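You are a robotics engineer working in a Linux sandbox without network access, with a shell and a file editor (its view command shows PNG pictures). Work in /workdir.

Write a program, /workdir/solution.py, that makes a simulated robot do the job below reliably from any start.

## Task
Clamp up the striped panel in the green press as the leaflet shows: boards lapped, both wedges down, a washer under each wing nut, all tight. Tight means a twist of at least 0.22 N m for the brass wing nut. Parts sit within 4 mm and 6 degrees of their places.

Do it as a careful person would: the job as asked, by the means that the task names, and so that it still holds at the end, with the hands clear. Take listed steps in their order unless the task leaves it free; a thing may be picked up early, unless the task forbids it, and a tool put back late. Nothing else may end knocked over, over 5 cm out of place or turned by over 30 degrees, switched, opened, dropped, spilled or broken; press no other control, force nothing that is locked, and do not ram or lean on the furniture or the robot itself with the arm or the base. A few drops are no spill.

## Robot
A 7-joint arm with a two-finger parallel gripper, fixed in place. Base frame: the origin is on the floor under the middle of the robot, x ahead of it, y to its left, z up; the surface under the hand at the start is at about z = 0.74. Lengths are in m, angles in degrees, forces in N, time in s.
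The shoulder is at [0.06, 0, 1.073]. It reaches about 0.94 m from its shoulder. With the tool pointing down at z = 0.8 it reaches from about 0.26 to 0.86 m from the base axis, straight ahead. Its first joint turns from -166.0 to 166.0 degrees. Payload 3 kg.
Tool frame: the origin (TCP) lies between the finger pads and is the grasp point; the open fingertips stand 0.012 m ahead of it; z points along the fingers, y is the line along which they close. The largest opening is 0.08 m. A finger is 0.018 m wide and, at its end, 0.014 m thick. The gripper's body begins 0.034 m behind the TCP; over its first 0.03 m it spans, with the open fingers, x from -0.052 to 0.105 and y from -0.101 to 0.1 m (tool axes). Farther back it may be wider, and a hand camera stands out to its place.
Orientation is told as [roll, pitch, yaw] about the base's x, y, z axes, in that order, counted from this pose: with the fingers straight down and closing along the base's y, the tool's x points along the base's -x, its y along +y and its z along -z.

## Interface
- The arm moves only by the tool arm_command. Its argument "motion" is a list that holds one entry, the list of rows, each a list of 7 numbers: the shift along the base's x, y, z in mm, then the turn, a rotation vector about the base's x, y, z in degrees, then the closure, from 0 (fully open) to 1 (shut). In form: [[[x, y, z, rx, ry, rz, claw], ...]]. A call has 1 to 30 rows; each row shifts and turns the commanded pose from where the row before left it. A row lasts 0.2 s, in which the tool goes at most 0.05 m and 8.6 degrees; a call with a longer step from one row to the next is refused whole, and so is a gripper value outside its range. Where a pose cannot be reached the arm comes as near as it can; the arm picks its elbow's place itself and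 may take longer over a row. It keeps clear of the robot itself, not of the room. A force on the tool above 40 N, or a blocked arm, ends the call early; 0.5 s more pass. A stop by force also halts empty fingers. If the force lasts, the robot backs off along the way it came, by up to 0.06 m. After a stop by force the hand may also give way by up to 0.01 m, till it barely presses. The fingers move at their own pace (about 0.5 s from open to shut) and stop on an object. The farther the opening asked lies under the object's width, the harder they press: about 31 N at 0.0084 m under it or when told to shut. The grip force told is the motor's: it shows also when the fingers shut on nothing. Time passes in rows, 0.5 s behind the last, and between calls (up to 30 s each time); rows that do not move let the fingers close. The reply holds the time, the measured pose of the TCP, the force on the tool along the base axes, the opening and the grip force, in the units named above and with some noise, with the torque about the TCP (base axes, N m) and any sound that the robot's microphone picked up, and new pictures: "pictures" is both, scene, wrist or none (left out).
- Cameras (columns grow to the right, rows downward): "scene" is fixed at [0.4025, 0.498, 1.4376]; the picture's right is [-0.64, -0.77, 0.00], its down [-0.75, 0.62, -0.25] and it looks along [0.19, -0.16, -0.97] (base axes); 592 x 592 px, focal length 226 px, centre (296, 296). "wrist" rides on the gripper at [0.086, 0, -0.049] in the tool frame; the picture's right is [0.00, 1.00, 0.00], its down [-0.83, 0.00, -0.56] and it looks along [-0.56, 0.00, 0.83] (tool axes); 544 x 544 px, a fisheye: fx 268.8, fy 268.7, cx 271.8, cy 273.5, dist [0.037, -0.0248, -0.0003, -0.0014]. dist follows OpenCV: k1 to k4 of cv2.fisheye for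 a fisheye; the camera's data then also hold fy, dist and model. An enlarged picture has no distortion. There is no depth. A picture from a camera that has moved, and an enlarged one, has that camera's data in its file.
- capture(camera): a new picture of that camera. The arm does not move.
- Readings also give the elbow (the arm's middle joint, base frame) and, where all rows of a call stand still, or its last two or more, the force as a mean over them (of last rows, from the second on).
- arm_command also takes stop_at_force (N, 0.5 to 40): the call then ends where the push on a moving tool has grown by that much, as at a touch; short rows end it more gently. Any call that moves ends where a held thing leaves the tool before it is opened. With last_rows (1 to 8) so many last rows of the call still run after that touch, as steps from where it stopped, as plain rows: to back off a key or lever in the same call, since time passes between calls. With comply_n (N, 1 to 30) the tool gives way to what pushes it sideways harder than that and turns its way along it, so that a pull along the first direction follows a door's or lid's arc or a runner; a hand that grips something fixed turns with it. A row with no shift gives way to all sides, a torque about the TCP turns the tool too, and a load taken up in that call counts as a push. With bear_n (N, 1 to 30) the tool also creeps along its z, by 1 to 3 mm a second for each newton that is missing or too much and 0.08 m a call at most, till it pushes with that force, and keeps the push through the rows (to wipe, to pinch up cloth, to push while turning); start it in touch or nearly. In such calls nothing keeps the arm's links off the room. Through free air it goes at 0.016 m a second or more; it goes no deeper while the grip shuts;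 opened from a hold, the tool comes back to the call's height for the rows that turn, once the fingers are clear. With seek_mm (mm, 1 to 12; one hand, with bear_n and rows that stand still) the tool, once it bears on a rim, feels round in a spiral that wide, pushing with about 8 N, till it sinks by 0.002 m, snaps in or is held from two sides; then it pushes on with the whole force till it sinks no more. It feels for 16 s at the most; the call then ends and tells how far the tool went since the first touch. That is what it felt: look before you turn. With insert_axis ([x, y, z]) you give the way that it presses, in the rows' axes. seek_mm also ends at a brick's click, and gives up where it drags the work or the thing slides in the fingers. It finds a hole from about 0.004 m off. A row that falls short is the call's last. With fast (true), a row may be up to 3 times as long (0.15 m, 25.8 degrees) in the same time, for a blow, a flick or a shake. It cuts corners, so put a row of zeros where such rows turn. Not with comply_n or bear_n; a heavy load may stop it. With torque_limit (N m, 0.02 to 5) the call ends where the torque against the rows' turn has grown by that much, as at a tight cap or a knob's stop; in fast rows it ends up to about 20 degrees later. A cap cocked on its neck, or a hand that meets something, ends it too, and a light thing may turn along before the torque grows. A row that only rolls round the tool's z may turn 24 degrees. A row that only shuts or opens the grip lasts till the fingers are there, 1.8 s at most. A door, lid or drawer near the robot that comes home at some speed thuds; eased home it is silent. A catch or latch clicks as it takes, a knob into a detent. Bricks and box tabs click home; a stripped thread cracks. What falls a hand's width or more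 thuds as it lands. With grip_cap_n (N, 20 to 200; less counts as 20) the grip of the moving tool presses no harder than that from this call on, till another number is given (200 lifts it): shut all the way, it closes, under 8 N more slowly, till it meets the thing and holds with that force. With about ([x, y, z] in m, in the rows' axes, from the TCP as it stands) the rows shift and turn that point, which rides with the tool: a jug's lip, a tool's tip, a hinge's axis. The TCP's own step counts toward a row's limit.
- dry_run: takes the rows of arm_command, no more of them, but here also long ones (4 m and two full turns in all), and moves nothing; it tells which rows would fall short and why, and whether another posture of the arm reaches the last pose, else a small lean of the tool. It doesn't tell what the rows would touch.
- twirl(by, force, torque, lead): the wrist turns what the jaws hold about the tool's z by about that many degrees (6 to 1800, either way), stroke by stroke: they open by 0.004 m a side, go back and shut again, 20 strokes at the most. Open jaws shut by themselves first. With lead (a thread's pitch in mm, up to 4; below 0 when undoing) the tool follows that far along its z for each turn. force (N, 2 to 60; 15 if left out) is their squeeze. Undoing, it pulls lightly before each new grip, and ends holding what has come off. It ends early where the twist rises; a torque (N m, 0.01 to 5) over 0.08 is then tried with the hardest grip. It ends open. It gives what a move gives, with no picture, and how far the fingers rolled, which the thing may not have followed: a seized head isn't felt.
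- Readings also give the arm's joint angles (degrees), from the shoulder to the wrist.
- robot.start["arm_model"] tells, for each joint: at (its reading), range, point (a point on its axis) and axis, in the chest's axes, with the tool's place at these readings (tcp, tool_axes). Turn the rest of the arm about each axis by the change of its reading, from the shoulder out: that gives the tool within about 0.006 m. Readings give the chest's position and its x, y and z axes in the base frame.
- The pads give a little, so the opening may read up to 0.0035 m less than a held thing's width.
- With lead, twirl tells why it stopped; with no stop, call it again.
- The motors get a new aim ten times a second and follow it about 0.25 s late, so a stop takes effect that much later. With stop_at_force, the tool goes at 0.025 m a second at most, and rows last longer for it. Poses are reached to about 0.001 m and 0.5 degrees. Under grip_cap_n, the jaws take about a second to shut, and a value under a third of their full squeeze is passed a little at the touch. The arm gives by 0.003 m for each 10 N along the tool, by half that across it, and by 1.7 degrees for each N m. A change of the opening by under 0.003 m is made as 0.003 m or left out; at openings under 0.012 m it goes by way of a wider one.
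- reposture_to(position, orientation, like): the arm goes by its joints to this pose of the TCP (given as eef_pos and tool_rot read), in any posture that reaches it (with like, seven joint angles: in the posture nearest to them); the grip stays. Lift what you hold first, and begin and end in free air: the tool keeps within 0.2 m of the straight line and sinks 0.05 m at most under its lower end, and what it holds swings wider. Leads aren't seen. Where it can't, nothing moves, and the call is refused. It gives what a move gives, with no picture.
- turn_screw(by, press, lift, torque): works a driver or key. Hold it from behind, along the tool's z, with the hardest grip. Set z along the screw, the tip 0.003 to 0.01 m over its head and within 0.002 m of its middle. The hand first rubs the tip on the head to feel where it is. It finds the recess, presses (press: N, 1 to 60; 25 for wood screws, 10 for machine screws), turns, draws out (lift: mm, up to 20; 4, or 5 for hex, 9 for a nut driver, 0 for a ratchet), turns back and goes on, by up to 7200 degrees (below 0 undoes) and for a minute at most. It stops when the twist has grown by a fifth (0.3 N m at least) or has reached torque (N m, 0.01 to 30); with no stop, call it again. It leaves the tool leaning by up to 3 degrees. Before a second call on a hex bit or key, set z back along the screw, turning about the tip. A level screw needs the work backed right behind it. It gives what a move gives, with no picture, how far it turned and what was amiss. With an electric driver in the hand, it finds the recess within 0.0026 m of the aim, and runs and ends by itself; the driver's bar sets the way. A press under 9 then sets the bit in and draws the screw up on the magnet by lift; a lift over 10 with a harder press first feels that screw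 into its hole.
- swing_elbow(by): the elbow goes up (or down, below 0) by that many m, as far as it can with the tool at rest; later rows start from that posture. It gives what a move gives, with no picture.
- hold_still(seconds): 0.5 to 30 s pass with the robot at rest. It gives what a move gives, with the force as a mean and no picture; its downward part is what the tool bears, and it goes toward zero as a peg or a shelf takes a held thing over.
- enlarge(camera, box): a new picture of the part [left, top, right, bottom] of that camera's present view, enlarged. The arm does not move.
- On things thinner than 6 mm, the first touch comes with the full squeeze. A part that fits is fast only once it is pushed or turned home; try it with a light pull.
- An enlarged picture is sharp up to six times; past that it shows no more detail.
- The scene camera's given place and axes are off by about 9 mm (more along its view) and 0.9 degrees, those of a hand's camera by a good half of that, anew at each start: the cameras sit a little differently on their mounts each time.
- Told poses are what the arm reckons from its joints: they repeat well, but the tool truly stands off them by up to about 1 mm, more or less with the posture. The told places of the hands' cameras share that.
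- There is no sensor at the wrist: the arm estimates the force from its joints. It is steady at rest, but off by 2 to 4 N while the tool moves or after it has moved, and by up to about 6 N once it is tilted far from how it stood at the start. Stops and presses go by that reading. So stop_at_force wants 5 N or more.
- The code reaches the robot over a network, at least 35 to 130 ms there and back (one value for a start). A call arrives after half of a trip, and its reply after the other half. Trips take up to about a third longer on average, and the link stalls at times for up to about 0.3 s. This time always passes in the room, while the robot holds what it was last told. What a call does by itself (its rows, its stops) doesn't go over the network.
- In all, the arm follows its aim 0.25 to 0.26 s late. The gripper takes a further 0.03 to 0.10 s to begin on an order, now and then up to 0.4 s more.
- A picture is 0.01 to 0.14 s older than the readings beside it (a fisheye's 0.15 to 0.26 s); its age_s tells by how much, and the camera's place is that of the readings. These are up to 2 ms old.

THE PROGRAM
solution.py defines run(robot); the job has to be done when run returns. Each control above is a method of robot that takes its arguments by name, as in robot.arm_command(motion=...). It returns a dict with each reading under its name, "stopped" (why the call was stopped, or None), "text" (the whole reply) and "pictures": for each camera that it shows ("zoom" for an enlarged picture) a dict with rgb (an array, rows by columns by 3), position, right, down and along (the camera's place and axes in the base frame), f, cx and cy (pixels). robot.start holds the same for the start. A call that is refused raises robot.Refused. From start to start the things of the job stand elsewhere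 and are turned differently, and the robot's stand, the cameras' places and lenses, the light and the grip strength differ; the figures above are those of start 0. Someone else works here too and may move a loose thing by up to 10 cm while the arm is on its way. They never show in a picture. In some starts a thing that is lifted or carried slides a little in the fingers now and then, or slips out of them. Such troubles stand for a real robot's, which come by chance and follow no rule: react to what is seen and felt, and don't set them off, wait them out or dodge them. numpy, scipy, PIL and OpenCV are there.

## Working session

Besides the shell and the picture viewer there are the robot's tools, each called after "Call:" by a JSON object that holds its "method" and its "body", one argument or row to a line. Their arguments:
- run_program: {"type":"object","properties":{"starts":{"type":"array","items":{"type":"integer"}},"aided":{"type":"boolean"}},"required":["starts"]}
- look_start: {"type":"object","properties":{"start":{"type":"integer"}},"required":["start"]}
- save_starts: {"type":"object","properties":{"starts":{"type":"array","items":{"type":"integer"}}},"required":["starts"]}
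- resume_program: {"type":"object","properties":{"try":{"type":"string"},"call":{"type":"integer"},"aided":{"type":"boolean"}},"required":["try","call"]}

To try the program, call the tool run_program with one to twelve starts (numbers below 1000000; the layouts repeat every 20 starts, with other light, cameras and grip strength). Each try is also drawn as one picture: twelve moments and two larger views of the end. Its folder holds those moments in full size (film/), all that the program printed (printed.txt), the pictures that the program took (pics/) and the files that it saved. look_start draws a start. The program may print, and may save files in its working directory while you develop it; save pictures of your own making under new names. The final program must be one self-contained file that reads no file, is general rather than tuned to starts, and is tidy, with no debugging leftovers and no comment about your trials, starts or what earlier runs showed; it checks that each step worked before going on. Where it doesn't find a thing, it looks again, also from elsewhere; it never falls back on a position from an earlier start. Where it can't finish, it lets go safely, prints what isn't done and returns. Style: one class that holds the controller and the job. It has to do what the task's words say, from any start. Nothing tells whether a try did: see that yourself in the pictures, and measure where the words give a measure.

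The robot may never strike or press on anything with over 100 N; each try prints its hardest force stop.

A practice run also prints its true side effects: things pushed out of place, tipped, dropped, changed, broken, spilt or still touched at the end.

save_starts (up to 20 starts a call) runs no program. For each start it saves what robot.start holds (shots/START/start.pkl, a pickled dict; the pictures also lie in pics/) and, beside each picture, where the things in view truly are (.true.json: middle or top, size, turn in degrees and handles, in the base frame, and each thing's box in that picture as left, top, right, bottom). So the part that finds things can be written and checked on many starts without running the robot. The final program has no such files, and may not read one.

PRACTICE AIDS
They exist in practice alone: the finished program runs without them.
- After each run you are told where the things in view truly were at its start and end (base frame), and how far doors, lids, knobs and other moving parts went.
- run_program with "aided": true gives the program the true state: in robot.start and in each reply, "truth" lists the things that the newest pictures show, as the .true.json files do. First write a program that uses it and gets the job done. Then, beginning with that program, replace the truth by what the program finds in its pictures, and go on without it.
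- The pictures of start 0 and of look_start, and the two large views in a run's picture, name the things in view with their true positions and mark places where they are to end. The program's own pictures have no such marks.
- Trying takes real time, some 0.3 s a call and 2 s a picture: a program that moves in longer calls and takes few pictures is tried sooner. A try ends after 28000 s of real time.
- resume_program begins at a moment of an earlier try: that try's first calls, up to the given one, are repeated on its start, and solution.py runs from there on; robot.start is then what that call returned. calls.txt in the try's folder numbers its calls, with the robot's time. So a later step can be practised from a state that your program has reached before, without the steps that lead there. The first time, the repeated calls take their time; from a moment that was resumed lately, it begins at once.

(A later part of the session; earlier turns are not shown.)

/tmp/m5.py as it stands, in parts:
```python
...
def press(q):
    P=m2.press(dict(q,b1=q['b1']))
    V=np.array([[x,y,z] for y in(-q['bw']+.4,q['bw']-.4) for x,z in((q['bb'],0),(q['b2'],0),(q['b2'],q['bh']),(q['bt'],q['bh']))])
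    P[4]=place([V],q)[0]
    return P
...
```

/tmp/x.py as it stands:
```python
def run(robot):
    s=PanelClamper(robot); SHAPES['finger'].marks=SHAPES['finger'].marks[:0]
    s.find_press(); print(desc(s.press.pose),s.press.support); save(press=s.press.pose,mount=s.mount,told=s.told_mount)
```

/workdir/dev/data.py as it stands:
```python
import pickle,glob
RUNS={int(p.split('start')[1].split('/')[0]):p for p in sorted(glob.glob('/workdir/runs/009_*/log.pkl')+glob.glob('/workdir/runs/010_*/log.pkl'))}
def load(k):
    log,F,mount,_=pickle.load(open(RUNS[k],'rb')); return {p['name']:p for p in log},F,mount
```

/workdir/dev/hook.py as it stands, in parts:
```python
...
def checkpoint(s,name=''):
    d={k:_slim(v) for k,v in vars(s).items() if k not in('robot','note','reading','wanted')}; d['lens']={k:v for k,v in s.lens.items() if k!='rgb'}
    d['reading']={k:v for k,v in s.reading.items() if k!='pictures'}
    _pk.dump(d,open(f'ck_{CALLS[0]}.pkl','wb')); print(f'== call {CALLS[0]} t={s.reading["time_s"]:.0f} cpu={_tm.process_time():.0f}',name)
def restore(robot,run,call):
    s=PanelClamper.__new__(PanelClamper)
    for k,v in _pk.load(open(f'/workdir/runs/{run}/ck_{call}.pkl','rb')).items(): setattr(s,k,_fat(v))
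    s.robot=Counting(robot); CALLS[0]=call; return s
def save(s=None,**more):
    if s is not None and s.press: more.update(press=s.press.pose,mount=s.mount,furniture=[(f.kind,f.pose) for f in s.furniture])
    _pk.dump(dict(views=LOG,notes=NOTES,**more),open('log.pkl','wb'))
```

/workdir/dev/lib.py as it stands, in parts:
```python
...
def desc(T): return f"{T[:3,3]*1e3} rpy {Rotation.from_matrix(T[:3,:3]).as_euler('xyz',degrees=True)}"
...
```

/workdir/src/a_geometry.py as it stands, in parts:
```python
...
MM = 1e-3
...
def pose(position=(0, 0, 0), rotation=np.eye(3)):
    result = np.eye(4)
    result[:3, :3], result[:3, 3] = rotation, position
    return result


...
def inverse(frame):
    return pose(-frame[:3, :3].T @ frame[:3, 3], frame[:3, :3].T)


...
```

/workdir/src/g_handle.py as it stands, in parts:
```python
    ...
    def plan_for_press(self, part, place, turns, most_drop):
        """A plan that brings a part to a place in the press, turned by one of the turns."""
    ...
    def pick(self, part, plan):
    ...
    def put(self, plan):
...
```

```bash
cd /workdir && cat src/c_motion.py src/d_find.py
```

```text
# ---------------------------------------------------------------- paths

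CRUISE_Z = BENCH_Z + 0.105
APPROACH = 0.045
RELEASE_SLACK = 0.003


class Mishap(Exception):
    """A step did not go as planned."""


def lean_and_yaw(frame):
    """A tool pose as a lean from the vertical and a yaw that the wrist reaches without wrapping."""
    lean = rotation_between(-UP, frame[:3, 2])
    middle = heading(frame[:3, 3]) + 45
    yaw = middle + wrapped(heading(-lean.T @ frame[:3, 0]) - middle)
    return Rotation.from_matrix(lean).as_rotvec(degrees=True), yaw


def rows_between(start, end, stride):
    """Rows of a straight move. A last row of 3 mm makes the arm land within about 0.2 mm."""
    (lean, yaw), (end_lean, end_yaw) = lean_and_yaw(start), lean_and_yaw(end)
    shift = (end[:3, 3] - start[:3, 3]) / MM
    length = np.linalg.norm(shift)
    angle = abs(end_yaw - yaw) + np.linalg.norm(end_lean - lean)
    if length < 0.05 and angle < 0.05:
        return []
    tail = 3 / length if length > 6 and stride > 3 else 0
    count = int(np.ceil(max(length * (1 - tail) / stride, angle / 8)))
    shares = np.unique([*np.linspace(0, 1 - tail, count + 1), 1])
    angle_shares = np.minimum(shares / (1 - tail), 1)
    axes = [turn(lean + (end_lean - lean) * share, 1) @ tool_axes(yaw + (end_yaw - yaw) * share)
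            for share in angle_shares]
    return [np.r_[shift * share, Rotation.from_matrix(after @ before.T).as_rotvec(degrees=True)]
            for share, before, after in zip(np.diff(shares), axes, axes[1:])]


def along_tool(tool, distance):
    return shifted(tool, tool[:3, 2] * distance)


def hand_gap(tool, opening, obstacles, most=6 * MM):
    """How far the hand is from the bench and the obstacles, up to a most."""
    hand = hand_parts(tool, opening, "body")
    most = min(most, *(lowest(part) - BENCH_Z for part in hand))
    for part, obstacle in product(hand, obstacles):
        if most > 0:
            most = gap_between(part, obstacle, most)
    return most


# ---------------------------------------------------------------- grips

def grips(centre, width, yaws, pitches=(0,), shifts=(0,), backs=(0,), cost=0.0, exact=True):
    """Tool poses in a part's axes (mm), shifted toward the camera's side and drawn back.

    The first shift is the best. Only an exact grip will do to put the part into the press.
    """
    return [SimpleNamespace(
        pose=pose(np.array(centre) * MM, tool_axes(yaw, pitch)) @ pose((shift * MM, 0, -back * MM)),
        width=width * MM, exact=exact, cost=cost + abs(pitch) / 30 + abs(shift - shifts[0]) / 25 + back / 3)
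        for yaw, pitch, shift, back in product(yaws, pitches, shifts, backs)]


def board_grips(middle, width):
    centre, yaws = (middle, 0, 14.2), (90, -90)
    return (grips(centre, width, yaws, shifts=(8, -6, 25, 40))
            + grips(centre, width, yaws, (0, -15), (0, -25, 25, -45, 45, -65, 65), exact=False))


GRIPS = {
    "caul": grips((0, 0, 12), 22, (0, 180), shifts=(42, 30, 55, 70), backs=(0, 2))
    + grips((0, 0, 10), 22, (0, 180), shifts=(0, *range(-130, 131, 20)), backs=(0, 3), exact=False),
    "first board": board_grips(-3.1, 29.8),
    "lapped board": board_grips(-3.1, 29.8),
    "last board": board_grips(0, 36),
    "wedge": [grip for width, yaws in ((25.2, (90, -90)), (22, (0, 180))) for grip in
              grips((0, 0, 19), width, yaws, range(-70, 71, 10), backs=(0, 4, 8))
              + grips((0, 0, 0), width - 1, yaws, range(-135, 136, 15), backs=(0, 4, 8), exact=False)],
    "washer": grips((0, 0, 10.8), 24, range(0, 360, 15)),
    "nut": grips((0, 0, 8.5), 19.1, (0, 180), backs=(0, 2.5))
    + grips((0, 0, 4), 19.1, (0, 180), range(-45, 46, 15), backs=(3, 6), cost=1, exact=False)
    + grips((0, 0, 10), 40.2, (90, -90), range(-110, 111, 5), backs=(0, 3, 6, 9), exact=False),
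}


# ---------------------------------------------------------------- finding things

def ground_grid(centre, half, step, height):
    ticks = np.arange(-half, half, step)
    xs, ys = np.meshgrid(ticks + centre[0], ticks + centre[1])
    return np.dstack([xs, ys, np.full_like(xs, height)])


def log_colours(rgb):
    return np.log(cv2.GaussianBlur(rgb.astype(np.float32), (0, 0), 1) + 6)


def is_green(colours):
    red, green, blue = np.moveaxis(colours, -1, 0)
    return (green - 0.7 * red - 0.3 * blue > 0.075) & (green > blue + 0.1) & (green > red - 0.05)


def green_base(pictures, centre, half):
    """The rough pose of the press's green base, its y pointing away from the robot, or None."""
    step, best, least = 4 * MM, None, 0.08
    grid = ground_grid(centre, half, step, BENCH_Z + 20 * MM)
    for picture in pictures:
        where = picture_pixels(picture, apply(inverse(camera_pose(picture)), grid))
        mask = is_green(log_colours(sample(picture["rgb"], where, 0))).astype(np.uint8)
        mask = cv2.morphologyEx(mask, cv2.MORPH_CLOSE, np.ones((7, 7), np.uint8))
        for outline in cv2.findContours(mask, cv2.RETR_EXTERNAL, cv2.CHAIN_APPROX_NONE)[0]:
            middle, sides, angle = cv2.minAreaRect(outline)
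            misfit = np.abs(np.sort(sides) * step - (0.19, 0.31)).sum()
            if misfit < least:
                place = grid[0, 0] + np.r_[middle, 0] * step
                across = heading(place) + wrapped(angle + 90 * (sides[0] > sides[1]) - heading(place), 180)
                best, least = pose(place, turn(UP, across - 90)), misfit
    return best


def press_in(view, rough):
    guesses = [thing("press", rough @ pose(rotation=turn(UP, angle))) for angle in (-2, 0, 2)]
    press = search(guesses, [view], lattice((24, 24, 0), 3), 3, others=())[0]
    fit(press, [view], reach=6, doubt=spread(8, (1, 1, 2)))
    return press


def best_supported(parts):
    return max(parts, key=lambda part: part.support)


def calibrate(rough, views, mount):
    """The press and the camera's mount that fit views of the press and the fingers."""
    press = best_supported(press_in(views[0], rough @ pose(rotation=turn(UP, angle)))
                           for angle in (0, 180))
    seen = [press_in(view, press.pose) for view in views]
    pairs = [(view.tool, inverse(view.camera) @ one.pose) for view, one in zip(views, seen)
             if one.support > 0.8 * press.support]

    def misfit(steps):
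        corners = press.shape.corners[0]
        target = apply(nudged(press.pose, steps[:6]), corners)
        gaps = [apply(tool @ nudged(mount, steps[6:]) @ relative, corners) - target
                for tool, relative in pairs]
        return np.r_[np.ravel(gaps), 0.2 * steps[6:9]] / MM

    steps = least_squares(misfit, np.zeros(12), x_scale=MM, loss="soft_l1").x
    press.pose, mount = nudged(press.pose, steps[:6]), nudged(mount, steps[6:])
    for reach, with_fingers in ((3, False), (3.5, True)):
        for view in views:
            view.camera = view.tool @ mount
        mount = nudged(mount, fit(press, views, reach=reach, doubt=spread(5, 1),
                                  mount_doubt=spread(5, 0.7), with_fingers=with_fingers))
    return press, mount


def mark_foreground(view, material, centre, known):
    """Marks what stands out from the grey bench as this material, save the hand and known parts."""
    colours = log_colours(view.rgb)
    covered = silhouette(view, hand_parts(view.tool, view.opening) + known)
    view.clear = 1 - cv2.dilate(covered, np.ones((5, 5), np.uint8)).astype(np.float32)
    span = min(0.17, np.linalg.norm(view.camera[:3, 3] - centre) * len(covered) / view.f / 2)
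    where = project(view, ground_grid(centre, span, span / 40, BENCH_Z))
    bench = np.exp(sample(colours, where)[sample(view.clear * ~is_green(colours), where, 0) > 0.99])
    if len(bench) < 100:
        bench = np.full((1, 3), 130.0)
    tint = bench[:, 0] - bench[:, 2]
    bench = bench[tint <= np.percentile(tint, 45)]
    view.light = colours.mean(2)
    view.tint = colours - np.median(np.log(bench), axis=0).astype(np.float32)
    red, green, blue = np.moveaxis(view.tint, -1, 0)
    bright = np.clip((np.exp(view.light) - np.percentile(bench.mean(1), 85) - 15) / 35, 0, 1)
    warm = np.clip((red - blue - 0.1) / 0.2, 0, 1)
    yellow = np.clip((green - blue - 1.2 * np.abs(red - green) - 0.04) / 0.2, 0, 1)
    glare = np.clip((np.exp(view.light) - 205) / 25, 0, 1)
    strength = {"wood": warm + bright, "steel": bright - warm - yellow,
                "brass": yellow + (bright + glare) / 2}
    view.foreground = (np.clip(strength[material], 0, 1) * view.clear).astype(np.float32)
    view.foreground[is_green(colours) & (red < green - 0.08)] = 0


def foreground_map(views, grid):
    """The foreground that the views agree on, at the height of a grid."""
    layers = []
    for view in views:
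        where = project(view, grid)
        layers.append(np.where(sample(view.clear, where, 0) > 0.99, sample(view.foreground, where), 2))
    least = np.min(layers, axis=0)
    return np.where(least < 2, least, 0).astype(np.float32)


def patches(views, centre, half, height, sizes):
    """Places and headings of foreground patches of about these sizes (mm), the clearest first."""
    step = 2.0
    grid = ground_grid(centre, half, step * MM, height)
    image = foreground_map(views, grid)
    pivot = ((len(image) - 1) / 2,) * 2
    best, headings = np.zeros_like(image), np.zeros_like(image)
    for length, width in sizes:
        cells = int(length / step), int(width / step)
        for angle in np.arange(0, 180, min(30, 450 / length)):
            matrix = cv2.getRotationMatrix2D(pivot, angle, 1)
            level = cv2.warpAffine(image, matrix, image.shape)
            inside = cv2.blur(level, (cells[0] - 1 | 1, cells[1] - 1 | 1))
            strips = cv2.blur(level, (3, cells[1] | 1)), cv2.blur(level, (cells[0] | 1, 3))
            round_about = [np.roll(strip, side * (count // 2 + 3), axis)
                           for strip, count, axis in zip(strips, cells, (1, 0)) for side in (1, -1)]
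            contrast = inside - 0.5 * np.mean(round_about, axis=0) - 0.3 * np.max(round_about, axis=0)
            contrast = cv2.warpAffine(contrast, matrix, image.shape, flags=cv2.WARP_INVERSE_MAP | 1)
            headings[contrast > best] = angle
            best = np.maximum(best, contrast)
    found = []
    while best.max() > 0.25 and len(found) < 12:
        row, column = np.unravel_index(best.argmax(), best.shape)
        frame = pose(grid[row, column], turn(UP, headings[row, column]))
        found.append(SimpleNamespace(pose=frame, score=best[row, column]))
        local = np.abs(apply(inverse(frame), grid)) / MM
        best[(local[..., 0] < 0.6 * length + 8) & (local[..., 1] < 0.6 * width + 8)] = 0
    return found


def find_mat(views, near):
    """The mat near a pose: it is a little lighter than the bench. Wood must be marked in the views."""
    step, best, mat = 2 * MM, 0.0, None
    flat = ground_grid((0, 0), 0.26, step, 0)
    size = np.ptp(SHAPES["mat"].points, axis=0)
    bare = [np.where(cv2.erode(view.clear * (view.foreground < 0.2), np.ones((5, 5))), view.light, np.nan)
            for view in views]
    for angle in np.arange(-10, 10.1, 0.5):
        frame = near @ pose(rotation=turn(UP, angle))
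        lights = np.array([sample(light, project(view, apply(frame, flat)), np.nan)
                           for view, light in zip(views, bare)])
        score, shift = 0.0, np.zeros(3)
        for axis, rows in enumerate((lights, lights.transpose(0, 2, 1))):
            slopes = np.ma.masked_invalid(rows[:, 70:-70:2, 2:] - rows[:, 70:-70:2, :-2])
            rises = np.ma.median(slopes, axis=(0, 1)).filled(0) * np.minimum(slopes.count((0, 1)) / 40, 1)
            rises += 5 * np.clip(slopes.filled(0), -0.15, 0.15).mean((0, 1))
            span = round(size[axis] / step)
            pairs = rises[:-span] - rises[span:]
            score, shift[axis] = score + pairs.max(), flat[0, pairs.argmax() + 1, 0] + size[axis] / 2
        if score > best:
            best, mat = score, thing("mat", frame @ pose(shift), support=score)
    return mat


def find_leaflet(view, near):
    """The leaflet that stands about at a pose, leaning toward its x, or None."""
    mark_foreground(view, "wood", near[:3, 3], [])
    guesses = [thing("leaflet", near @ pose(rotation=turn(UP, angle))) for angle in range(-21, 22, 3)]
    leaflet = search(guesses, [view], lattice((150, 150, 0), 7.5), 7.5)[0]
    fit(leaflet, [view], reach=12, doubt=spread((10, 10, 2), (1, 1, 3)))
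    return leaflet if leaflet.support > 0.3 else None


def spins(axis, angles):
    return [turn(axis, angle) for angle in angles]


def all_attitudes(step, period):
    """Rotations about step degrees apart, for a shape that repeats after period degrees round its z."""
    attitudes = []
    for tilt in np.arange(0, 181, step):
        count = max(1, round(360 * np.sin(np.radians(tilt)) / step))
        attitudes += [turn(UP, way) @ turn((1, 0, 0), tilt) @ turn(UP, roll)
                      for way in np.arange(count) * 360 / count for roll in np.arange(0, period, step)]
    return attitudes


def bar_attitudes(rolls, pitches):
    """Attitudes of a bar that lies about along x."""
    return [turn((0, 1, 0), pitch) @ turn((1, 0, 0), roll) for pitch in pitches for roll in rolls]


def family(kinds, count, material, sizes, height, attitudes, look_alikes=(np.eye(3),)):
    return SimpleNamespace(**locals())


# Sizes are those of a part's patch from above, at its height over the bench (mm). Attitudes are
# tried in sets, the likeliest first. Look-alikes are turns after which a part looks much the same.
FAMILIES = {
    "caul": family(["caul"], 4, "wood", [(290, 22)], 18,
                   [[np.eye(3)], bar_attitudes(range(-75, 91, 15), range(-6, 7, 2))]),
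    "board": family(["lapped board", "first board", "last board"], 6, "wood", [(160, 34)], 18,
                    [[attitude @ spin for attitude in bar_attitudes(*ranges) for spin in spins(UP, (90, -90))]
                     for ranges in (([0], [0]), (range(-40, 41, 10), range(-8, 9, 4)))],
                    spins(UP, (0, 180))),
    "wedge": family(["wedge"], 2, "wood", [(48, 22), (22, 22)], 23,
                    [spins(UP, range(0, 90, 10))
                     + [spin @ turn((0, 1, 0), 90) for spin in spins(UP, range(0, 180, 10))],
                     [attitude for attitude in all_attitudes(15, 90) if attitude[2, 2] > -0.1]],
                    [spin @ end for spin in spins(UP, (0, 90)) for end in spins((1, 0, 0), (0, 180))]),
    "washer": family(["washer"], 4, "steel", [(22, 22)], 19,
                     [[np.eye(3)], [attitude for attitude in all_attitudes(15, 1) if attitude[2, 2] > 0.4]]),
    "nut": family(["nut"], 4, "brass", [(34, 14), (20, 20)], 15,
                  [spins(UP, range(0, 180, 10))
                   + [spin @ turn((1, 0, 0), 120) for spin in spins(UP, range(0, 360, 10))],
                   all_attitudes(20, 180)]),
}


def resting(kind, position, attitude, level):
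    """A part over a position, its lowest point on a level."""
    depth = (SHAPES[kind].points @ attitude[2]).min()
    return thing(kind, pose((*position[:2], level - depth), attitude))


def identify(group, rough, levels, views, others):
    """The part of a family that close views show near a rough pose, resting on one of the levels."""
    step, fitted = 3, []
    shifts = np.vstack([lattice((12, 12, 0), step) + UP * (level - levels[0]) for level in levels])
    for attitudes in group.attitudes:
        guesses = [resting(kind, rough[:3, 3], rough[:3, :3] @ attitude, levels[0])
                   for kind in group.kinds for attitude in attitudes]
        leaders = []
        for guess in search(guesses, views, shifts, step):
            if len(leaders) < 3 and all(np.trace(guess.pose[:3, :3].T @ other.pose[:3, :3]) < 2.98
                                        for other in leaders):
                leaders.append(guess)
        for guess in leaders:
            fit(guess, views, others, reach=4)
        lead = best_supported(leaders)
        variants = [thing(kind, lead.pose @ pose(rotation=twist))
                    for kind in group.kinds for twist in group.look_alikes]
        for variant in variants:
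            fit(variant, views, others, reach=3)
        fitted += variants
        if best_supported(fitted).support > 0.7:
            break
    part = best_supported(fitted)
    part.rivals = fitted
    if part.kind in ("caul", "washer") and part.pose[2, 2] < 0:
        part.pose = part.pose @ pose(rotation=turn((1, 0, 0), 180))
    return part


def is_walnut(board, views):
    """Walnut is redder for its brightness than pale wood."""
    face = apply(board.pose, lattice((8, 60, 0), 4) + (-3 * MM, 0, 7 * MM))
    tints = np.vstack([sample(view.tint, project(view, face)[None])[0] for view in views])
    board.tint = np.median(tints, axis=0)
    red, green, _ = board.tint
    return red - green > 0.06 + 0.2 * max(green, 0)
```

```bash
cd /workdir && cat src/e_arm.py src/f_stock.py
```

```text
# ---------------------------------------------------------------- the controller and the job

class PanelClamper:
    def __init__(self, robot):
        self.robot = robot
        self.reading = robot.start
        self.claw = 0.0
        self.arm = {key: np.array(value, float) for key, value in robot.start["arm_model"].items()}
        self.arm["axis"] = unit(self.arm["axis"])
        self.arm["tool"] = pose(self.arm["tcp"],
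                                Rotation.from_matrix(self.arm["tool_axes"].T).as_matrix())
        self.chest = pose(robot.start["chest position"], np.array(robot.start["chest axes"]).T)
        self.lens = robot.start["pictures"]["wrist"]
        self.told_mount = inverse(self.tool) @ camera_pose(self.lens)
        self.mount = self.told_mount
        self.press = None
        self.furniture = []
        self.placed = []
        self.loose = []
        self.held = None
        self.failed_picks = []

    # ------------------------------------------------------------ moving

    @property
    def tool(self):
        tilt = Rotation.from_euler("xyz", self.reading["tool_rot"], degrees=True).as_matrix()
        return pose(self.reading["eef_pos"], tilt @ FINGERS_DOWN)

    @property
    def opening(self):
        return self.reading["gripper_width"]

    def joints_for(self, target):
        return solve_joints(self.arm, inverse(self.chest) @ target)

    def command(self, rows, **options):
        """Runs rows of shifts (mm) and turns (degrees); tells whether all of them ran."""
        rows = [[*map(float, row), self.claw] for row in rows]
        for first in range(0, len(rows), 30):
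            self.reading = self.robot.arm_command(motion=[rows[first:first + 30]], **options)
            if self.reading["stopped"]:
                return False
        return True

    def move(self, *targets, stride=40, rest=0, **options):
        """Goes straight from pose to pose, by stride mm a row, and rests for some rows."""
        rows, start = [], self.tool
        for target in targets:
            rows += rows_between(start, target, stride)
            start = target
        return self.command(rows + [np.zeros(6)] * rest, **options)

    def settle(self, target):
        """Comes to a pose finely. The arm ignores steps under 1 mm, so it goes by way of a lift."""
        for _ in range(3):
            if np.linalg.norm(self.tool[:3, 3] - target[:3, 3]) < 0.25 * MM:
                return
            self.move(shifted(target, 3 * MM * UP))
            self.move(target, rest=1)

    def set_opening(self, opening):
        self.claw = float(np.clip(1 - opening / FULL_OPENING, 0, 1))
        self.command([np.zeros(6)] * 2)

    def travel(self, target, rest=0):
        """Goes up, over everything on the bench, and down to a pose.

        A long way leads along the middle of the bench, clear of the leaflet, and the hand turns there.
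        """
        stops = [shifted(end, UP * max(0.0, CRUISE_Z - self.lowest_point(end))) for end in (self.tool, target)]
        if self.press and np.linalg.norm(stops[1][:3, 3] - stops[0][:3, 3]) > 0.1:
            away = self.press.pose[:3, 1] * np.sign(self.press.pose[:3, 1] @ self.press.pose[:3, 3])
            beyond = [max(0.0, away @ (stop[:3, 3] - self.press.pose[:3, 3])) for stop in stops]
            stops[1:1] = [shifted(stop, -away * distance) for stop, distance in zip(stops, beyond)]
        if not self.move(*stops, target, rest=rest):
            raise Mishap(f"the arm was stopped on its way: {self.reading['stopped']}")

    def lowest_point(self, tool):
        parts = hand_parts(tool, self.opening, "body")
        points = [apply(part.pose, part.shape.points) for part in parts]
        if self.held:
            points.append(apply(tool @ self.held.in_hand, self.held.shape.points))
        return np.vstack(points)[:, 2].min()

    def lift_elbow(self):
        """The elbow wanders sideways over long moves; this brings it back over the arm."""
        joints = self.joints_for(self.tool)
        if joints is None or abs(joints[4] - self.reading["joint angles"][4]) < 12:
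            return
        try:
            self.reading = self.robot.reposture_to(
                position=list(self.reading["eef_pos"]), orientation=list(self.reading["tool_rot"]),
                like=joints.tolist())
        except self.robot.Refused as refusal:
            print(f"The elbow stays where it is: {refusal}")

    # ------------------------------------------------------------ looking

    def look(self, points):
        """An enlarged picture of the wrist camera that spans these points."""
        where = picture_pixels(self.lens, apply(inverse(self.tool @ self.mount), points))
        middle = np.clip((where.min(0) + where.max(0)) / 2, 90, 454)
        half = np.clip((where.max(0) - where.min(0)) / 2, 45, None)
        box = np.clip([*(middle - half), *(middle + half)], 40, 504).astype(int).tolist()
        picture = self.robot.enlarge(camera="wrist", box=box)["pictures"]["zoom"]
        tool = camera_pose(picture) @ inverse(self.told_mount)
        return make_view(picture, tool, self.mount, self.opening)

    def bring_camera(self, eye, yaw, pitches=(0, -10, -20)):
        """Brings the camera to a place, or as near to it as the arm reaches."""
        inward = np.r_[self.chest[:2, 3] - eye[:2], 0]
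        inward = unit(inward) * np.sign(np.linalg.norm(inward) - 0.4)
        for shortfall in np.arange(0, 0.2, 0.02):
            for pitch in pitches:
                axes = tool_axes(yaw, pitch)
                target = pose(eye + shortfall * inward - axes @ self.mount[:3, 3], axes)
                if (self.joints_for(target) is not None
                        and hand_gap(target, FULL_OPENING, self.furniture, 0.03) > 0.025):
                    self.travel(target, rest=2)
                    return
        raise Mishap("a viewpoint is out of reach")

    def look_round(self, centre, points, yaw, offsets, pitches=(0, -10, -20)):
        """Pictures of points from several places, given as offsets (ahead, left, up) from a centre."""
        views = []
        for offset in offsets:
            self.bring_camera(centre + turn(UP, yaw) @ offset, yaw, pitches)
            views.append(self.look(points))
        return views

    def find_press(self):
        """Finds the press, and from it and the fingers how the camera truly sits on the hand."""
        rough = green_base(self.robot.start["pictures"].values(), (0, 0), 0.9)
        for azimuth in (0, 45, -45, 90, -90):
            if rough is not None:
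                break
            self.bring_camera(turn(UP, azimuth) @ (0.35, 0, 0) + (BENCH_Z + 0.38) * UP, azimuth, (20, 0))
            rough = green_base(self.robot.capture(camera="wrist")["pictures"].values(), (0, 0), 0.9)
        if rough is None:
            raise Mishap("the green press was not found")
        centre, yaw = rough[:3, 3], heading(rough[:3, 1])
        frame = apply(rough, block((-185, 185), (-125, 125), (0, 60)) * MM)
        views = self.look_round(centre, frame, yaw, [(-0.06, 0, 0.34)], (20, 10, 0))
        self.lift_elbow()
        closer = green_base(self.robot.capture(camera="wrist")["pictures"].values(), centre[:2], 0.3)
        rough = rough if closer is None else closer
        views += self.look_round(centre, frame, yaw, [(-0.15, 0.12, 0.28), (-0.15, -0.12, 0.28)])
        views += self.look_round(centre, frame, yaw + 90, [(-0.19, 0, 0.26)])
        self.travel(pose(apply(rough, (0, -0.04, 0.055)), tool_axes(yaw)), rest=2)
        views.append(self.look(apply(self.tool, block((0, 9), (-65, 65), (0, 60)) * MM)))
        self.press, self.mount = calibrate(rough, views, self.mount)
        if self.press.support < 0.6:
            raise Mishap("the press does not look as it should")

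    # ------------------------------------------------------------ taking stock

    @property
    def fixed(self):
        return [self.press, *self.placed]

    @property
    def mats(self):
        return [part for part in self.furniture if part.kind == "mat"]

    def bench_frame(self, right, away, height):
        """A pose beside the press, its y pointing away from the robot."""
        centre, across = self.press.pose[:3, 3], heading(self.press.pose[:3, 1])
        axes = turn(UP, heading(centre) + wrapped(across - heading(centre), 180) - 90)
        return pose((*(centre + axes @ (right, away, 0))[:2], height), axes)

    def locate_leaflet(self):
        near = self.bench_frame(0, 0.2, BENCH_Z) @ pose(rotation=turn(UP, 90))
        span = apply(near, block((-70, 150), (-330, 330), (0, 260)) * MM)
        view, = self.look_round(near[:3, 3], span, heading(near[:3, 0]), [(-0.3, 0, 0.44)], (-10, -20))
        self.furniture += filter(None, [find_leaflet(view, near)])

    def survey(self, frame, height):
        """Three pictures from high above a stretch of the bench."""
        centre = frame[:3, 3]
        offsets = [(-0.08, 0, height + 0.03), (-0.11, 0.15, height), (-0.11, -0.15, height)]
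        rim = centre + lathe([(280, 0)]) * MM
        views = self.look_round(centre, rim, heading(centre), offsets, (10, 0, -10, -20))
        self.lift_elbow()
        return views

    def examine(self, name, rough):
        """Looks closely at a patch; the part of that family which lies there, or None."""
        group, centre = FAMILIES[name], rough[:3, 3]
        half, yaw = max(length for length, _ in group.sizes) / 2, heading(centre)
        if half > 50:
            yaw += wrapped(heading(rough[:3, 0]) - yaw, 180)
        back = 0.09 + 1.3 * half * MM
        offsets = [(-back, 0.085, 0.165), (-0.7 * half * MM, 0, 0.19 + 0.3 * half * MM), (-back, -0.085, 0.165)]
        span = apply(rough, block((-half - 20, half + 20), (-35, 35), (-15, 25)) * MM)
        views = self.look_round(centre, span, yaw, offsets)
        others = self.fixed + self.loose
        for view in views:
            mark_foreground(view, group.material, centre, others)
        levels = {round(height_under(centre + offset, self.mats + self.fixed), 3)
                  for offset in lattice((20, 20, 0), 20)}
        if name == "washer":
            levels.add(WASHER_BAR_Z)
        part = identify(group, rough, sorted(levels), views, others)
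        part.walnut = name == "board" and is_walnut(part, views)
        self.note = dict(name=name, rough=rough, levels=sorted(levels), others=[(o.kind, o.pose) for o in others], part=part)
        return part if part.support > 0.45 else None

    def missing(self, name):
        group = FAMILIES[name]
        return group.count - sum(part.kind in group.kinds for part in self.loose + self.placed)

    def take_stock(self, places=(0.33, -0.33), height=0.34, tries=3):
        """Finds the loose parts that are not yet known, from above these places beside the press."""
        frames = [self.bench_frame(right, -0.03, MAT_Z) for right in places]
        surveys = [(frame, self.survey(frame, height)) for frame in frames]
        leaflets = [part for part in self.furniture if part.kind == "leaflet"]
        for frame, views in surveys * (not self.mats):
            for view in views:
                mark_foreground(view, "wood", frame[:3, 3], self.fixed)
            self.furniture.append(find_mat(views, frame))
        for name, group in FAMILIES.items():
            found = []
            for frame, views in surveys * (self.missing(name) > 0):
                for view in views:
                    mark_foreground(view, group.material, frame[:3, 3], self.fixed + self.loose + leaflets)
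                found += patches(views, frame[:3, 3], 0.3, BENCH_Z + group.height * MM, group.sizes)
            misses = 0
            for patch in sorted(found, key=lambda patch: -patch.score):
                taken = any(np.linalg.norm((part.pose - patch.pose)[:2, 3]) < 0.02 for part in self.loose)
                if self.missing(name) > 0 and misses < tries and not taken:
                    part = self.examine(name, patch.pose)
                    self.loose += filter(None, [part])
                    misses += part is None
```

```bash
cd /workdir && cat src/g_handle.py dev/hook.py dev/build.sh /tmp/r2.py dev/show.py dev/lib.py
```

```text
    # ------------------------------------------------------------ planning

    def obstacles(self, without=None):
        return [part for part in self.furniture + self.fixed + self.loose if part is not without]

    def reaches(self, tool):
        """Whether the arm comes to a pose and to one before it, with some reach to spare."""
        outward = 5 * MM * unit(np.r_[tool[:2, 3] - self.chest[:2, 3], 0])
        return all(self.joints_for(shifted(along_tool(tool, -back), outward)) is not None
                   for back in (0, APPROACH))

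    def pick_option(self, part, grip):
        """The slack of each finger and the cost of taking a part by a grip, or None."""
        tool = part.pose @ grip.pose
        lean = angle_between(tool[:3, 2], -UP)
        if lean > 60:
            return None
        obstacles = self.obstacles(without=part)
        gaps = {}
        for slack in (5 * MM, 3.2 * MM, 2 * MM):
            gaps[slack] = min(slack, hand_gap(tool, grip.width + 2 * slack, obstacles + [part]))
            if gaps[slack] > 0.7 * slack:
                break
        slack = max(gaps, key=lambda slack: round(gaps[slack], 4))
        gap = min(gaps[slack], hand_gap(tool, grip.width, obstacles),
                  hand_gap(along_tool(tool, -0.012), grip.width + 2 * slack, obstacles))
        if gap < 0.5 * MM or not self.reaches(tool):
            return None
        shunned = sum(np.abs(tool - failed).max() < 0.02 for failed in self.failed_picks)
        return slack, grip.cost + lean / 30 + max(0.0, 3 - gap / MM) + 3 * shunned

    def release_height(self, goal, grip, most):
        """How far over its goal a part must be let go for the hand to touch nothing, or None."""
        obstacles = self.obstacles(without=self.wanted)
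        for rise in np.r_[0:6:0.5, 6:most / MM + 0.1:1] * MM:
            tool = shifted(goal, UP * rise) @ grip.pose
            if rise <= most and min(hand_gap(tool, grip.width + extra, obstacles, 1.2 * MM)
                                    for extra in (0, 2 * RELEASE_SLACK)) >= 1.2 * MM:
                return rise
        return None

    def plan(self, part, grips, goals_for, most_drop):
        """The cheapest way to take a part and to bring it to one of the (goal, cost) pairs."""
        best, self.wanted = None, part
        for grip in sorted(grips, key=lambda grip: grip.cost):
            option = None if best and grip.cost >= best.cost else self.pick_option(part, grip)
            if option is None:
                continue
            slack, pick_cost = option
            for goal, goal_cost in sorted(goals_for(grip), key=lambda pair: pair[1])[:12]:
                if best and pick_cost + goal_cost >= best.cost:
                    break
                drop = self.release_height(goal, grip, most_drop)
                if drop is not None and self.reaches(shifted(goal, UP * drop) @ grip.pose):
                    cost = pick_cost + goal_cost + drop / (5 * MM)
                    if best is None or cost < best.cost:
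                        best = SimpleNamespace(grip=grip, slack=slack, goal=goal, drop=drop, cost=cost)
        return best

    def plan_for_press(self, part, place, turns, most_drop):
        """A plan that brings a part to a place in the press, turned by one of the turns."""
        ahead = self.bench_frame(0, 0, 0)[:3, 1]

        def goals_for(grip):
            goals = [place @ pose(rotation=turn(UP, angle)) for angle in turns]
            return [(goal, angle_between(-(goal @ grip.pose)[:3, 0], ahead) / 120) for goal in goals]

        return self.plan(part, [grip for grip in GRIPS[part.kind] if grip.exact], goals_for, most_drop)

    # ------------------------------------------------------------ handling

    def lower(self, target, force=8):
        """Goes to a pose, the last stretch slowly; tells whether it got there without a touch."""
        way = target[:3, 3] - self.tool[:3, 3]
        near = shifted(target, -unit(way) * min(np.linalg.norm(way), 0.012))
        rows = rows_between(self.tool, near, 4.5) + rows_between(near, target, 2.5)
        return self.command(rows, stop_at_force=force)

    def see_again(self, part):
        """Corrects a part's pose by one more picture; tells whether it is still there."""
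        view = self.look(apply(part.pose, part.shape.points) + 0.01 * unit(part.shape.points @ part.pose[:3, :3].T))
        fit(part, [view], self.obstacles(without=part), reach=2.5, doubt=spread((1.5, 1.5, 0.4), (0.5, 0.5, 1.5)))
        return part.support > 0.35

    def pick(self, part, plan):
        grip = plan.grip
        self.set_opening(grip.width + 2 * plan.slack)
        self.travel(along_tool(part.pose @ grip.pose, -APPROACH), rest=2)
        self.loose.remove(part)
        if not self.see_again(part):
            raise Mishap(f"the {part.kind} is no longer where it was")
        tool = part.pose @ grip.pose
        self.failed_picks.append(tool)
        self.move(along_tool(tool, -0.028), stride=15)
        if not self.lower(tool) or np.linalg.norm((self.tool - tool)[:3, 3]) > 1.5 * MM:
            raise Mishap(f"the fingers did not get round the {part.kind}")
        self.set_opening(0)
        if not -4.5 * MM < self.opening - grip.width < 2 * MM:
            raise Mishap(f"the fingers did not close on the {part.kind}")
        self.failed_picks.pop()
        part.in_hand, self.held = inverse(grip.pose), part
        if not self.move(shifted(self.tool, 0.015 * UP), stride=6):
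            raise Mishap(f"the {part.kind} did not come up")

    def see_in_hand(self, view):
        """Finds how the held part sits in the fingers. They square it, but it may slide between them."""
        part = self.held
        part.pose = view.tool @ part.in_hand
        fit(part, [view], reach=2.5, doubt=spread((2, 0.3, 1), (0.3, 3, 0.3)), play=EXACT, axes=view.tool[:3, :3])
        part.in_hand = inverse(view.tool) @ part.pose

    def drift(self, view, others=()):
        """What the arm's reckoning is off by in this posture, as told by the press in a view."""
        seen = thing("press", self.press.pose)
        fit(seen, [view], [*self.placed, *others], reach=2, doubt=spread(0.5, 0.04), play=EXACT)
        return seen.pose @ inverse(self.press.pose)

    def hover(self, goal):
        """Holds the part just over its goal; returns the tool's pose that would put it there."""
        part, rise = self.held, 0.0
        while min(gap_between(thing(part.kind, shifted(goal, UP * rise)), other) for other in self.fixed) < 3 * MM:
            rise += MM
        self.travel(shifted(goal, UP * (rise + 0.006)) @ inverse(part.in_hand), rest=2)
        for _ in range(3):
            view = self.look(apply(self.tool, block((-30, 75), (-60, 60), (5, 30)) * MM))
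            self.see_in_hand(view)
            self.last_drift = self.drift(view, [part])
            seated = self.last_drift @ goal @ inverse(part.in_hand)
            off = self.tool[:3, 3] - seated[:3, 3]
            self.move(shifted(seated, UP * rise), stride=10, rest=1)
            if np.linalg.norm(off[:2]) < 1.5 * MM:
                break
        self.settle(shifted(seated, UP * rise))
        return seated

    def let_go(self, width):
        self.held = None
        self.set_opening(width + 2 * RELEASE_SLACK)
        self.move(along_tool(self.tool, -APPROACH), stride=12, rest=2)

    def see_placed(self, part, goal):
        """Finds a part near its goal in the press; returns how it is off, in the goal's axes."""
        view = self.look(apply(self.tool, block((-60, 90), (-80, 80), (45, 80)) * MM))
        part.pose = goal
        view.camera = inverse(self.drift(view, [part])) @ view.camera
        fit(part, [view], self.fixed, reach=3, doubt=spread((2, 2, 0.7), 1), play=EXACT)
        return inverse(goal) @ part.pose

    def put(self, plan):
        part = self.held
        seated = self.hover(plan.goal)
        if not self.lower(shifted(seated, UP * plan.drop)):
            if self.tool[2, 3] > seated[2, 3] + plan.drop + 2 * MM:
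                raise Mishap(f"the {part.kind} did not go in")
        self.let_go(plan.grip.width)
        off = self.see_placed(part, plan.goal)
        self.placed.append(part)
        return off


import pickle as _pk, time as _tm, os as _os
np.set_printoptions(precision=2,suppress=True,linewidth=170)
LOG=[]; NOTES=[]; CALLS=[0]
def desc(T): return f"{T[:3,3]*1e3} {Rotation.from_matrix(T[:3,:3]).as_euler('xyz',degrees=True)}"
class Counting:
    def __init__(s,r): s._r=r
    def __getattr__(s,n):
        a=getattr(s._r,n)
        if n in('start','Refused'): return a
        def f(**k):
            CALLS[0]+=1; r=a(**k)
            if r.get('stopped'): print('   [%d] %s stopped: %s'%(CALLS[0],n,r['stopped']),r.get('force'),r.get('ft_torque'))
            if 'sound' in r.get('text',''): print('   [%d] sound:'%CALLS[0],[l for l in r['text'].split('\n') if 'sound' in l])
            return r
        return f
def _wrap(name,after=None,before=None):
    old=getattr(PanelClamper,name,None)
    if old is None: return
    def f(self,*a,**k):
        t=_tm.process_time(); b=before(self,*a,**k) if before else None
        r=old(self,*a,**k)
        if after: after(self,r,b,_tm.process_time()-t,*a,**k)
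        return r
    setattr(PanelClamper,name,f)
def _lk(self,v,b,t,*a,**k):
    LOG.append(SimpleNamespace(**{k:x for k,x in vars(v).items() if k in('f','centre','tool','camera','opening')},jpg=cv2.imencode('.jpg',v.rgb[...,::-1],[1,97])[1],tag=getattr(self,'tag',''),call=CALLS[0],parts=[]))
_wrap('look',_lk)
def _mark(*parts): LOG[-1].parts+=[(p.kind,p.pose.copy()) for p in parts]
def _tag(t):
    def f(self,*a,**k): self.tag=t if isinstance(t,str) else t(self,*a,**k)
    return f
def _ex(self,r,b,t,name,rough):
    n=dict(self.note); p=n.pop('part'); NOTES.append(dict(n,tag=self.tag,kind=p.kind,pose=p.pose,support=p.support,walnut=p.walnut))
    print(self.tag,p.kind,'W' if p.walnut else '',desc(p.pose),'sup %.2f'%p.support,np.array([x.support for x in p.rivals]) if len(p.rivals)>1 else '',getattr(p,'tint',''),'cpu %.1f'%t,'' if r else 'REJECTED')
_wrap('examine',_ex,_tag(lambda s,name,rough:f'{name}{len(NOTES)}'))
_wrap('survey',None,_tag(lambda s,*a:f'survey{CALLS[0]}'))
_wrap('find_press',lambda s,*a:print('press',desc(s.press.pose),'%.2f'%s.press.support),_tag('press'))
_wrap('locate_leaflet',lambda s,*a:print('leaflet',[(desc(inverse(s.press.pose)@f.pose),round(f.support,2)) for f in s.furniture]),_tag('leaflet'))
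def _sa(self,r,b,t,part): _mark(part); print('  again',(part.pose-b)[:3,3]*1e3,'rot %.1f'%np.degrees(Rotation.from_matrix(part.pose[:3,:3]@b[:3,:3].T).magnitude()),'sup %.2f'%part.support)
def _sab(self,part): self.tag='again'; return part.pose.copy()
_wrap('see_again',_sa,_sab)
def _ih(self,r,b,t,view):
    LOG[-1].tag='hand'; p=self.held; _mark(p); print('  in hand',(p.in_hand-b)[:3,3]*1e3,Rotation.from_matrix(p.in_hand[:3,:3]@b[:3,:3].T).as_rotvec(degrees=True),'sup %.2f'%p.support,'open %.1f'%(self.opening*1e3))
_wrap('see_in_hand',_ih,lambda s,v:s.held.in_hand.copy())
def _dr(self,r,b,t,view,others=()):
    q=view.tool[:3,3]; LOG[-1].parts.append(('press',r@self.press.pose)); print('  drift',(apply(r,q)-q)*1e3)
_wrap('drift',_dr)
def _sp(self,r,b,t,part,goal,*a,**k): LOG[-1].tag='placed'; _mark(part); print('  placed',desc(inverse(self.press.pose)@part.pose),'sup %.2f'%part.support)
_wrap('see_placed',_sp)
def _pl(self,r,b,t,part,*a,**k): print('  plan',part.kind,part.pose[:3,3]*1e3,'none' if r is None else f'grip {desc(r.grip.pose)} slack {r.slack*1e3:.1f} drop {r.drop*1e3:.1f} cost {r.cost:.1f}','cpu %.1f'%t)
_wrap('plan',_pl)
def _slim(x):
    if isinstance(x,list): return [_slim(y) for y in x]
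    if isinstance(x,SimpleNamespace) and hasattr(x,'kind'): return SimpleNamespace(**{k:v for k,v in vars(x).items() if k not in('shape','rivals')})
    return x
def _fat(x):
    if isinstance(x,list): return [_fat(y) for y in x]
    if isinstance(x,SimpleNamespace) and hasattr(x,'kind'): x.shape=SHAPES[x.kind]; x.number=next(NUMBERS)
    return x
def checkpoint(s,name=''):
    d={k:_slim(v) for k,v in vars(s).items() if k not in('robot','note','reading','wanted')}; d['lens']={k:v for k,v in s.lens.items() if k!='rgb'}
    d['reading']={k:v for k,v in s.reading.items() if k!='pictures'}
    _pk.dump(d,open(f'ck_{CALLS[0]}.pkl','wb')); print(f'== call {CALLS[0]} t={s.reading["time_s"]:.0f} cpu={_tm.process_time():.0f}',name)
def restore(robot,run,call):
    s=PanelClamper.__new__(PanelClamper)
    for k,v in _pk.load(open(f'/workdir/runs/{run}/ck_{call}.pkl','rb')).items(): setattr(s,k,_fat(v))
    s.robot=Counting(robot); CALLS[0]=call; return s
def save(s=None,**more):
    if s is not None and s.press: more.update(press=s.press.pose,mount=s.mount,furniture=[(f.kind,f.pose) for f in s.furniture])
    _pk.dump(dict(views=LOG,notes=NOTES,**more),open('log.pkl','wb'))
#!/bin/sh
# build.sh            -> final solution.py ; build.sh x.py -> with dev hook and x.py's run()
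cd /workdir
if [ -n "$1" ]; then cat src/[a-y]_*.py dev/hook.py "$@" > solution.py; else cat src/[a-z]_*.py > solution.py; fi
python3 -m py_compile solution.py
def run(robot):
    s=PanelClamper(Counting(robot))
    try:
        s.find_press(); s.locate_leaflet(); s.take_stock(); checkpoint(s,'stock')
        for y in (56,-56):
            place=s.press.pose@pose(np.array([0,y,8])*MM)
            part=[p for p in s.loose if p.kind=='caul'][0]
            plan=s.plan_for_press(part,place,(0,180),0.02); s.pick(part,plan); s.put(plan); checkpoint(s,'caul')
    finally: save(s)
exec(open('/workdir/dev/lib.py').read())
# show.py run cols sel...   sel = tag prefix, or #call, or #a-b
D=loadlog(sys.argv[1]); ims=[]
def want(v):
    for a in sys.argv[3:]:
        if a[0]=='#':
            lo,_,hi=a[1:].partition('-')
            if int(lo)<=v.call<=int(hi or lo): return True
        elif v.tag==a or (a[-1]=='*' and v.tag.startswith(a[:-1])): return True
for v in D['views']:
    if want(v):
        parts=v.parts+[thing(n['kind'],n['pose']) for n in D['notes'] if n['tag']==v.tag]
        im=v.rgb[...,::-1].copy()
        for p in parts: overlay(v,[p],parts,(0,255,255) if p.kind=='press' else (255,0,255),im)
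        ims.append(label(im,f'{v.tag} {v.call}'))
c=int(sys.argv[2]); sheet(ims,c,sz=None if c<=3 else 1800//c)
import sys,glob,pickle,time
sys.path.insert(0,'/workdir/dev')
for f in sorted(glob.glob('/workdir/src/[a-d]_*.py')): exec(compile(open(f).read(),f,'exec'))
from data import *
np.set_printoptions(precision=2,suppress=True,linewidth=160)
def views_of(L,mount,names,err=np.zeros(6)):
    return [make_view(L[n],camera_pose(L[n])@inverse(mount),nudged(mount,err),L[n]['opening']) for n in names]
def overlay(view,parts,others=(),col=(255,0,255),im=None):
    im=view.rgb[...,::-1].copy() if im is None else im
    for p in parts:
        e=visible_edges(p,view,[o for o in others if o is not p])
        for q in project(view,apply(p.pose,e[:,:3])): cv2.circle(im,tuple((q*16).round().astype(int).tolist()),12,col,-1,cv2.LINE_AA,4)
    return im
def sheet(ims,cols,name='/tmp/a.png',sz=None):
    ims=[cv2.resize(i,(sz,sz),interpolation=cv2.INTER_AREA) if sz else i for i in ims]
    while len(ims)%cols: ims.append(ims[0]*0)
    cv2.imwrite(name,np.vstack([np.hstack(ims[i:i+cols]) for i in range(0,len(ims),cols)]))
def label(im,t): cv2.putText(im,str(t),(5,22),0,.7,(0,255,0),2); return im
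def desc(T): return f"{T[:3,3]*1e3} rpy {Rotation.from_matrix(T[:3,:3]).as_euler('xyz',degrees=True)}"
import json
KIND={'oak caul':'caul','thick washer':'washer','beech wedge':'wedge','walnut edge board':'first board','pale edge board':'last board','pale lapped board':'lapped board','walnut lapped board':'lapped board'}
def truth(k):
    out=[]
    for t in json.load(open(f'/workdir/shots/{k%20}/pics/000_scene.true.json'))['things']:
        if t['name'] in KIND: out.append(thing(KIND[t['name']],pose(t['centre'],turn(UP,t['yaw'])),name=t['name'],tilt=t['tilt']))
    return out
def loadlog(run):
    D=pickle.load(open(f'/workdir/runs/{run}/log.pkl','rb')); V=[]
    for v in D['views']:
        w=make_view(dict(rgb=cv2.imdecode(v.jpg,1)[...,::-1].copy() if hasattr(v,'call') else cv2.imdecode(v.jpg,1),f=v.f,cx=v.centre[0]+.5,cy=v.centre[1]+.5),v.tool,inverse(v.tool)@v.camera,v.opening); w.tag=v.tag; w.parts=[thing(*p) for p in getattr(v,'parts',[])]; w.call=getattr(v,'call',0); V.append(w)
    D['views']=V; return D
```

```bash
cd /workdir
sed -i 's/doubt=spread(0.5, 0.04), play=EXACT)/doubt=spread((0.5, 0.5, 0.02), 0.002), play=EXACT)/' src/g_handle.py
cat > /tmp/q.py <<'E'
exec(open('/workdir/dev/lib.py').read())
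d=pickle.load(open('/workdir/runs/015_start0/ck_206.pkl','rb'))
print(d.keys())
for p in d['loose']+d['placed']: print(p.kind,getattr(p,'walnut',''),desc(inverse(d['press'].pose)@p.pose))
E
python3 /tmp/q.py
cat > /tmp/r3.py <<'E'
PANEL=[("first board",True),("lapped board",False),("lapped board",True),("lapped board",False),("lapped board",True),("last board",False)]
def run(robot):
    s=restore(robot,'015_start0',206)
    try:
        x=-83.2+0.7
        for kind,walnut in PANEL[:5]:
            place=s.press.pose@pose(np.array([x,0,23])*MM)
            part=[p for p in s.loose if p.kind==kind and p.walnut==walnut][0]
            plan=s.plan_for_press(part,place,(0,),0.008); s.pick(part,plan); off=s.put(plan); checkpoint(s,'board')
            x+=30.6+max(off[0,3]/MM,-0.3)
    finally: save(s)
E
dev/build.sh /tmp/r3.py
```

```text
dict_keys(['claw', 'arm', 'chest', 'lens', 'told_mount', 'mount', 'press', 'furniture', 'placed', 'loose', 'held', 'failed_picks', 'tag', 'last_drift', 'reading'])
caul False [271.95  -5.09  -3.44] rpy [ 0.04  0.03 85.51]
caul False [224.24  -1.49  -3.65] rpy [ 0.23 -0.08 85.45]
first board True [-220.7    59.73   -4.82] rpy [ 0.24 -0.19  1.04]
lapped board True [-348.82   57.36   -5.23] rpy [0.41 0.11 1.  ]
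last board False [-349.73  -70.66   -4.88] rpy [ 0.19  0.46 91.07]
lapped board False [-284.91   58.37   -4.67] rpy [ 0.36 -0.18  0.96]
lapped board False [-412.82   56.42   -5.5 ] rpy [ 0.47 -0.    0.88]
lapped board True [-411.1  -174.51   -5.08] rpy [ 0.07  0.34 82.68]
wedge False [-239.83 -147.77   14.14] rpy [  0.11   0.13 140.8 ]
wedge False [-191.15 -168.12   14.7 ] rpy [  0.1    0.29 114.6 ]
washer False [440.08 120.25  -0.32] rpy [-0.15 -0.19 83.76]
washer False [436.95  81.05  -0.11] rpy [-0.08 -0.04 82.71]
washer False [433.89  41.61  -0.26] rpy [-0.05 -0.11 81.39]
washer False [430.84   2.3   -0.39] rpy [-0.14 -0.1  81.3 ]
nut False [427.74 -36.77  -6.  ] rpy [ -0.51   0.05 175.57]
caul False [ 1.15 56.19  8.59] rpy [  0.08   0.2  179.93]
caul False [  1.12 -56.55   8.68] rpy [  0.09   0.17 179.93]
```

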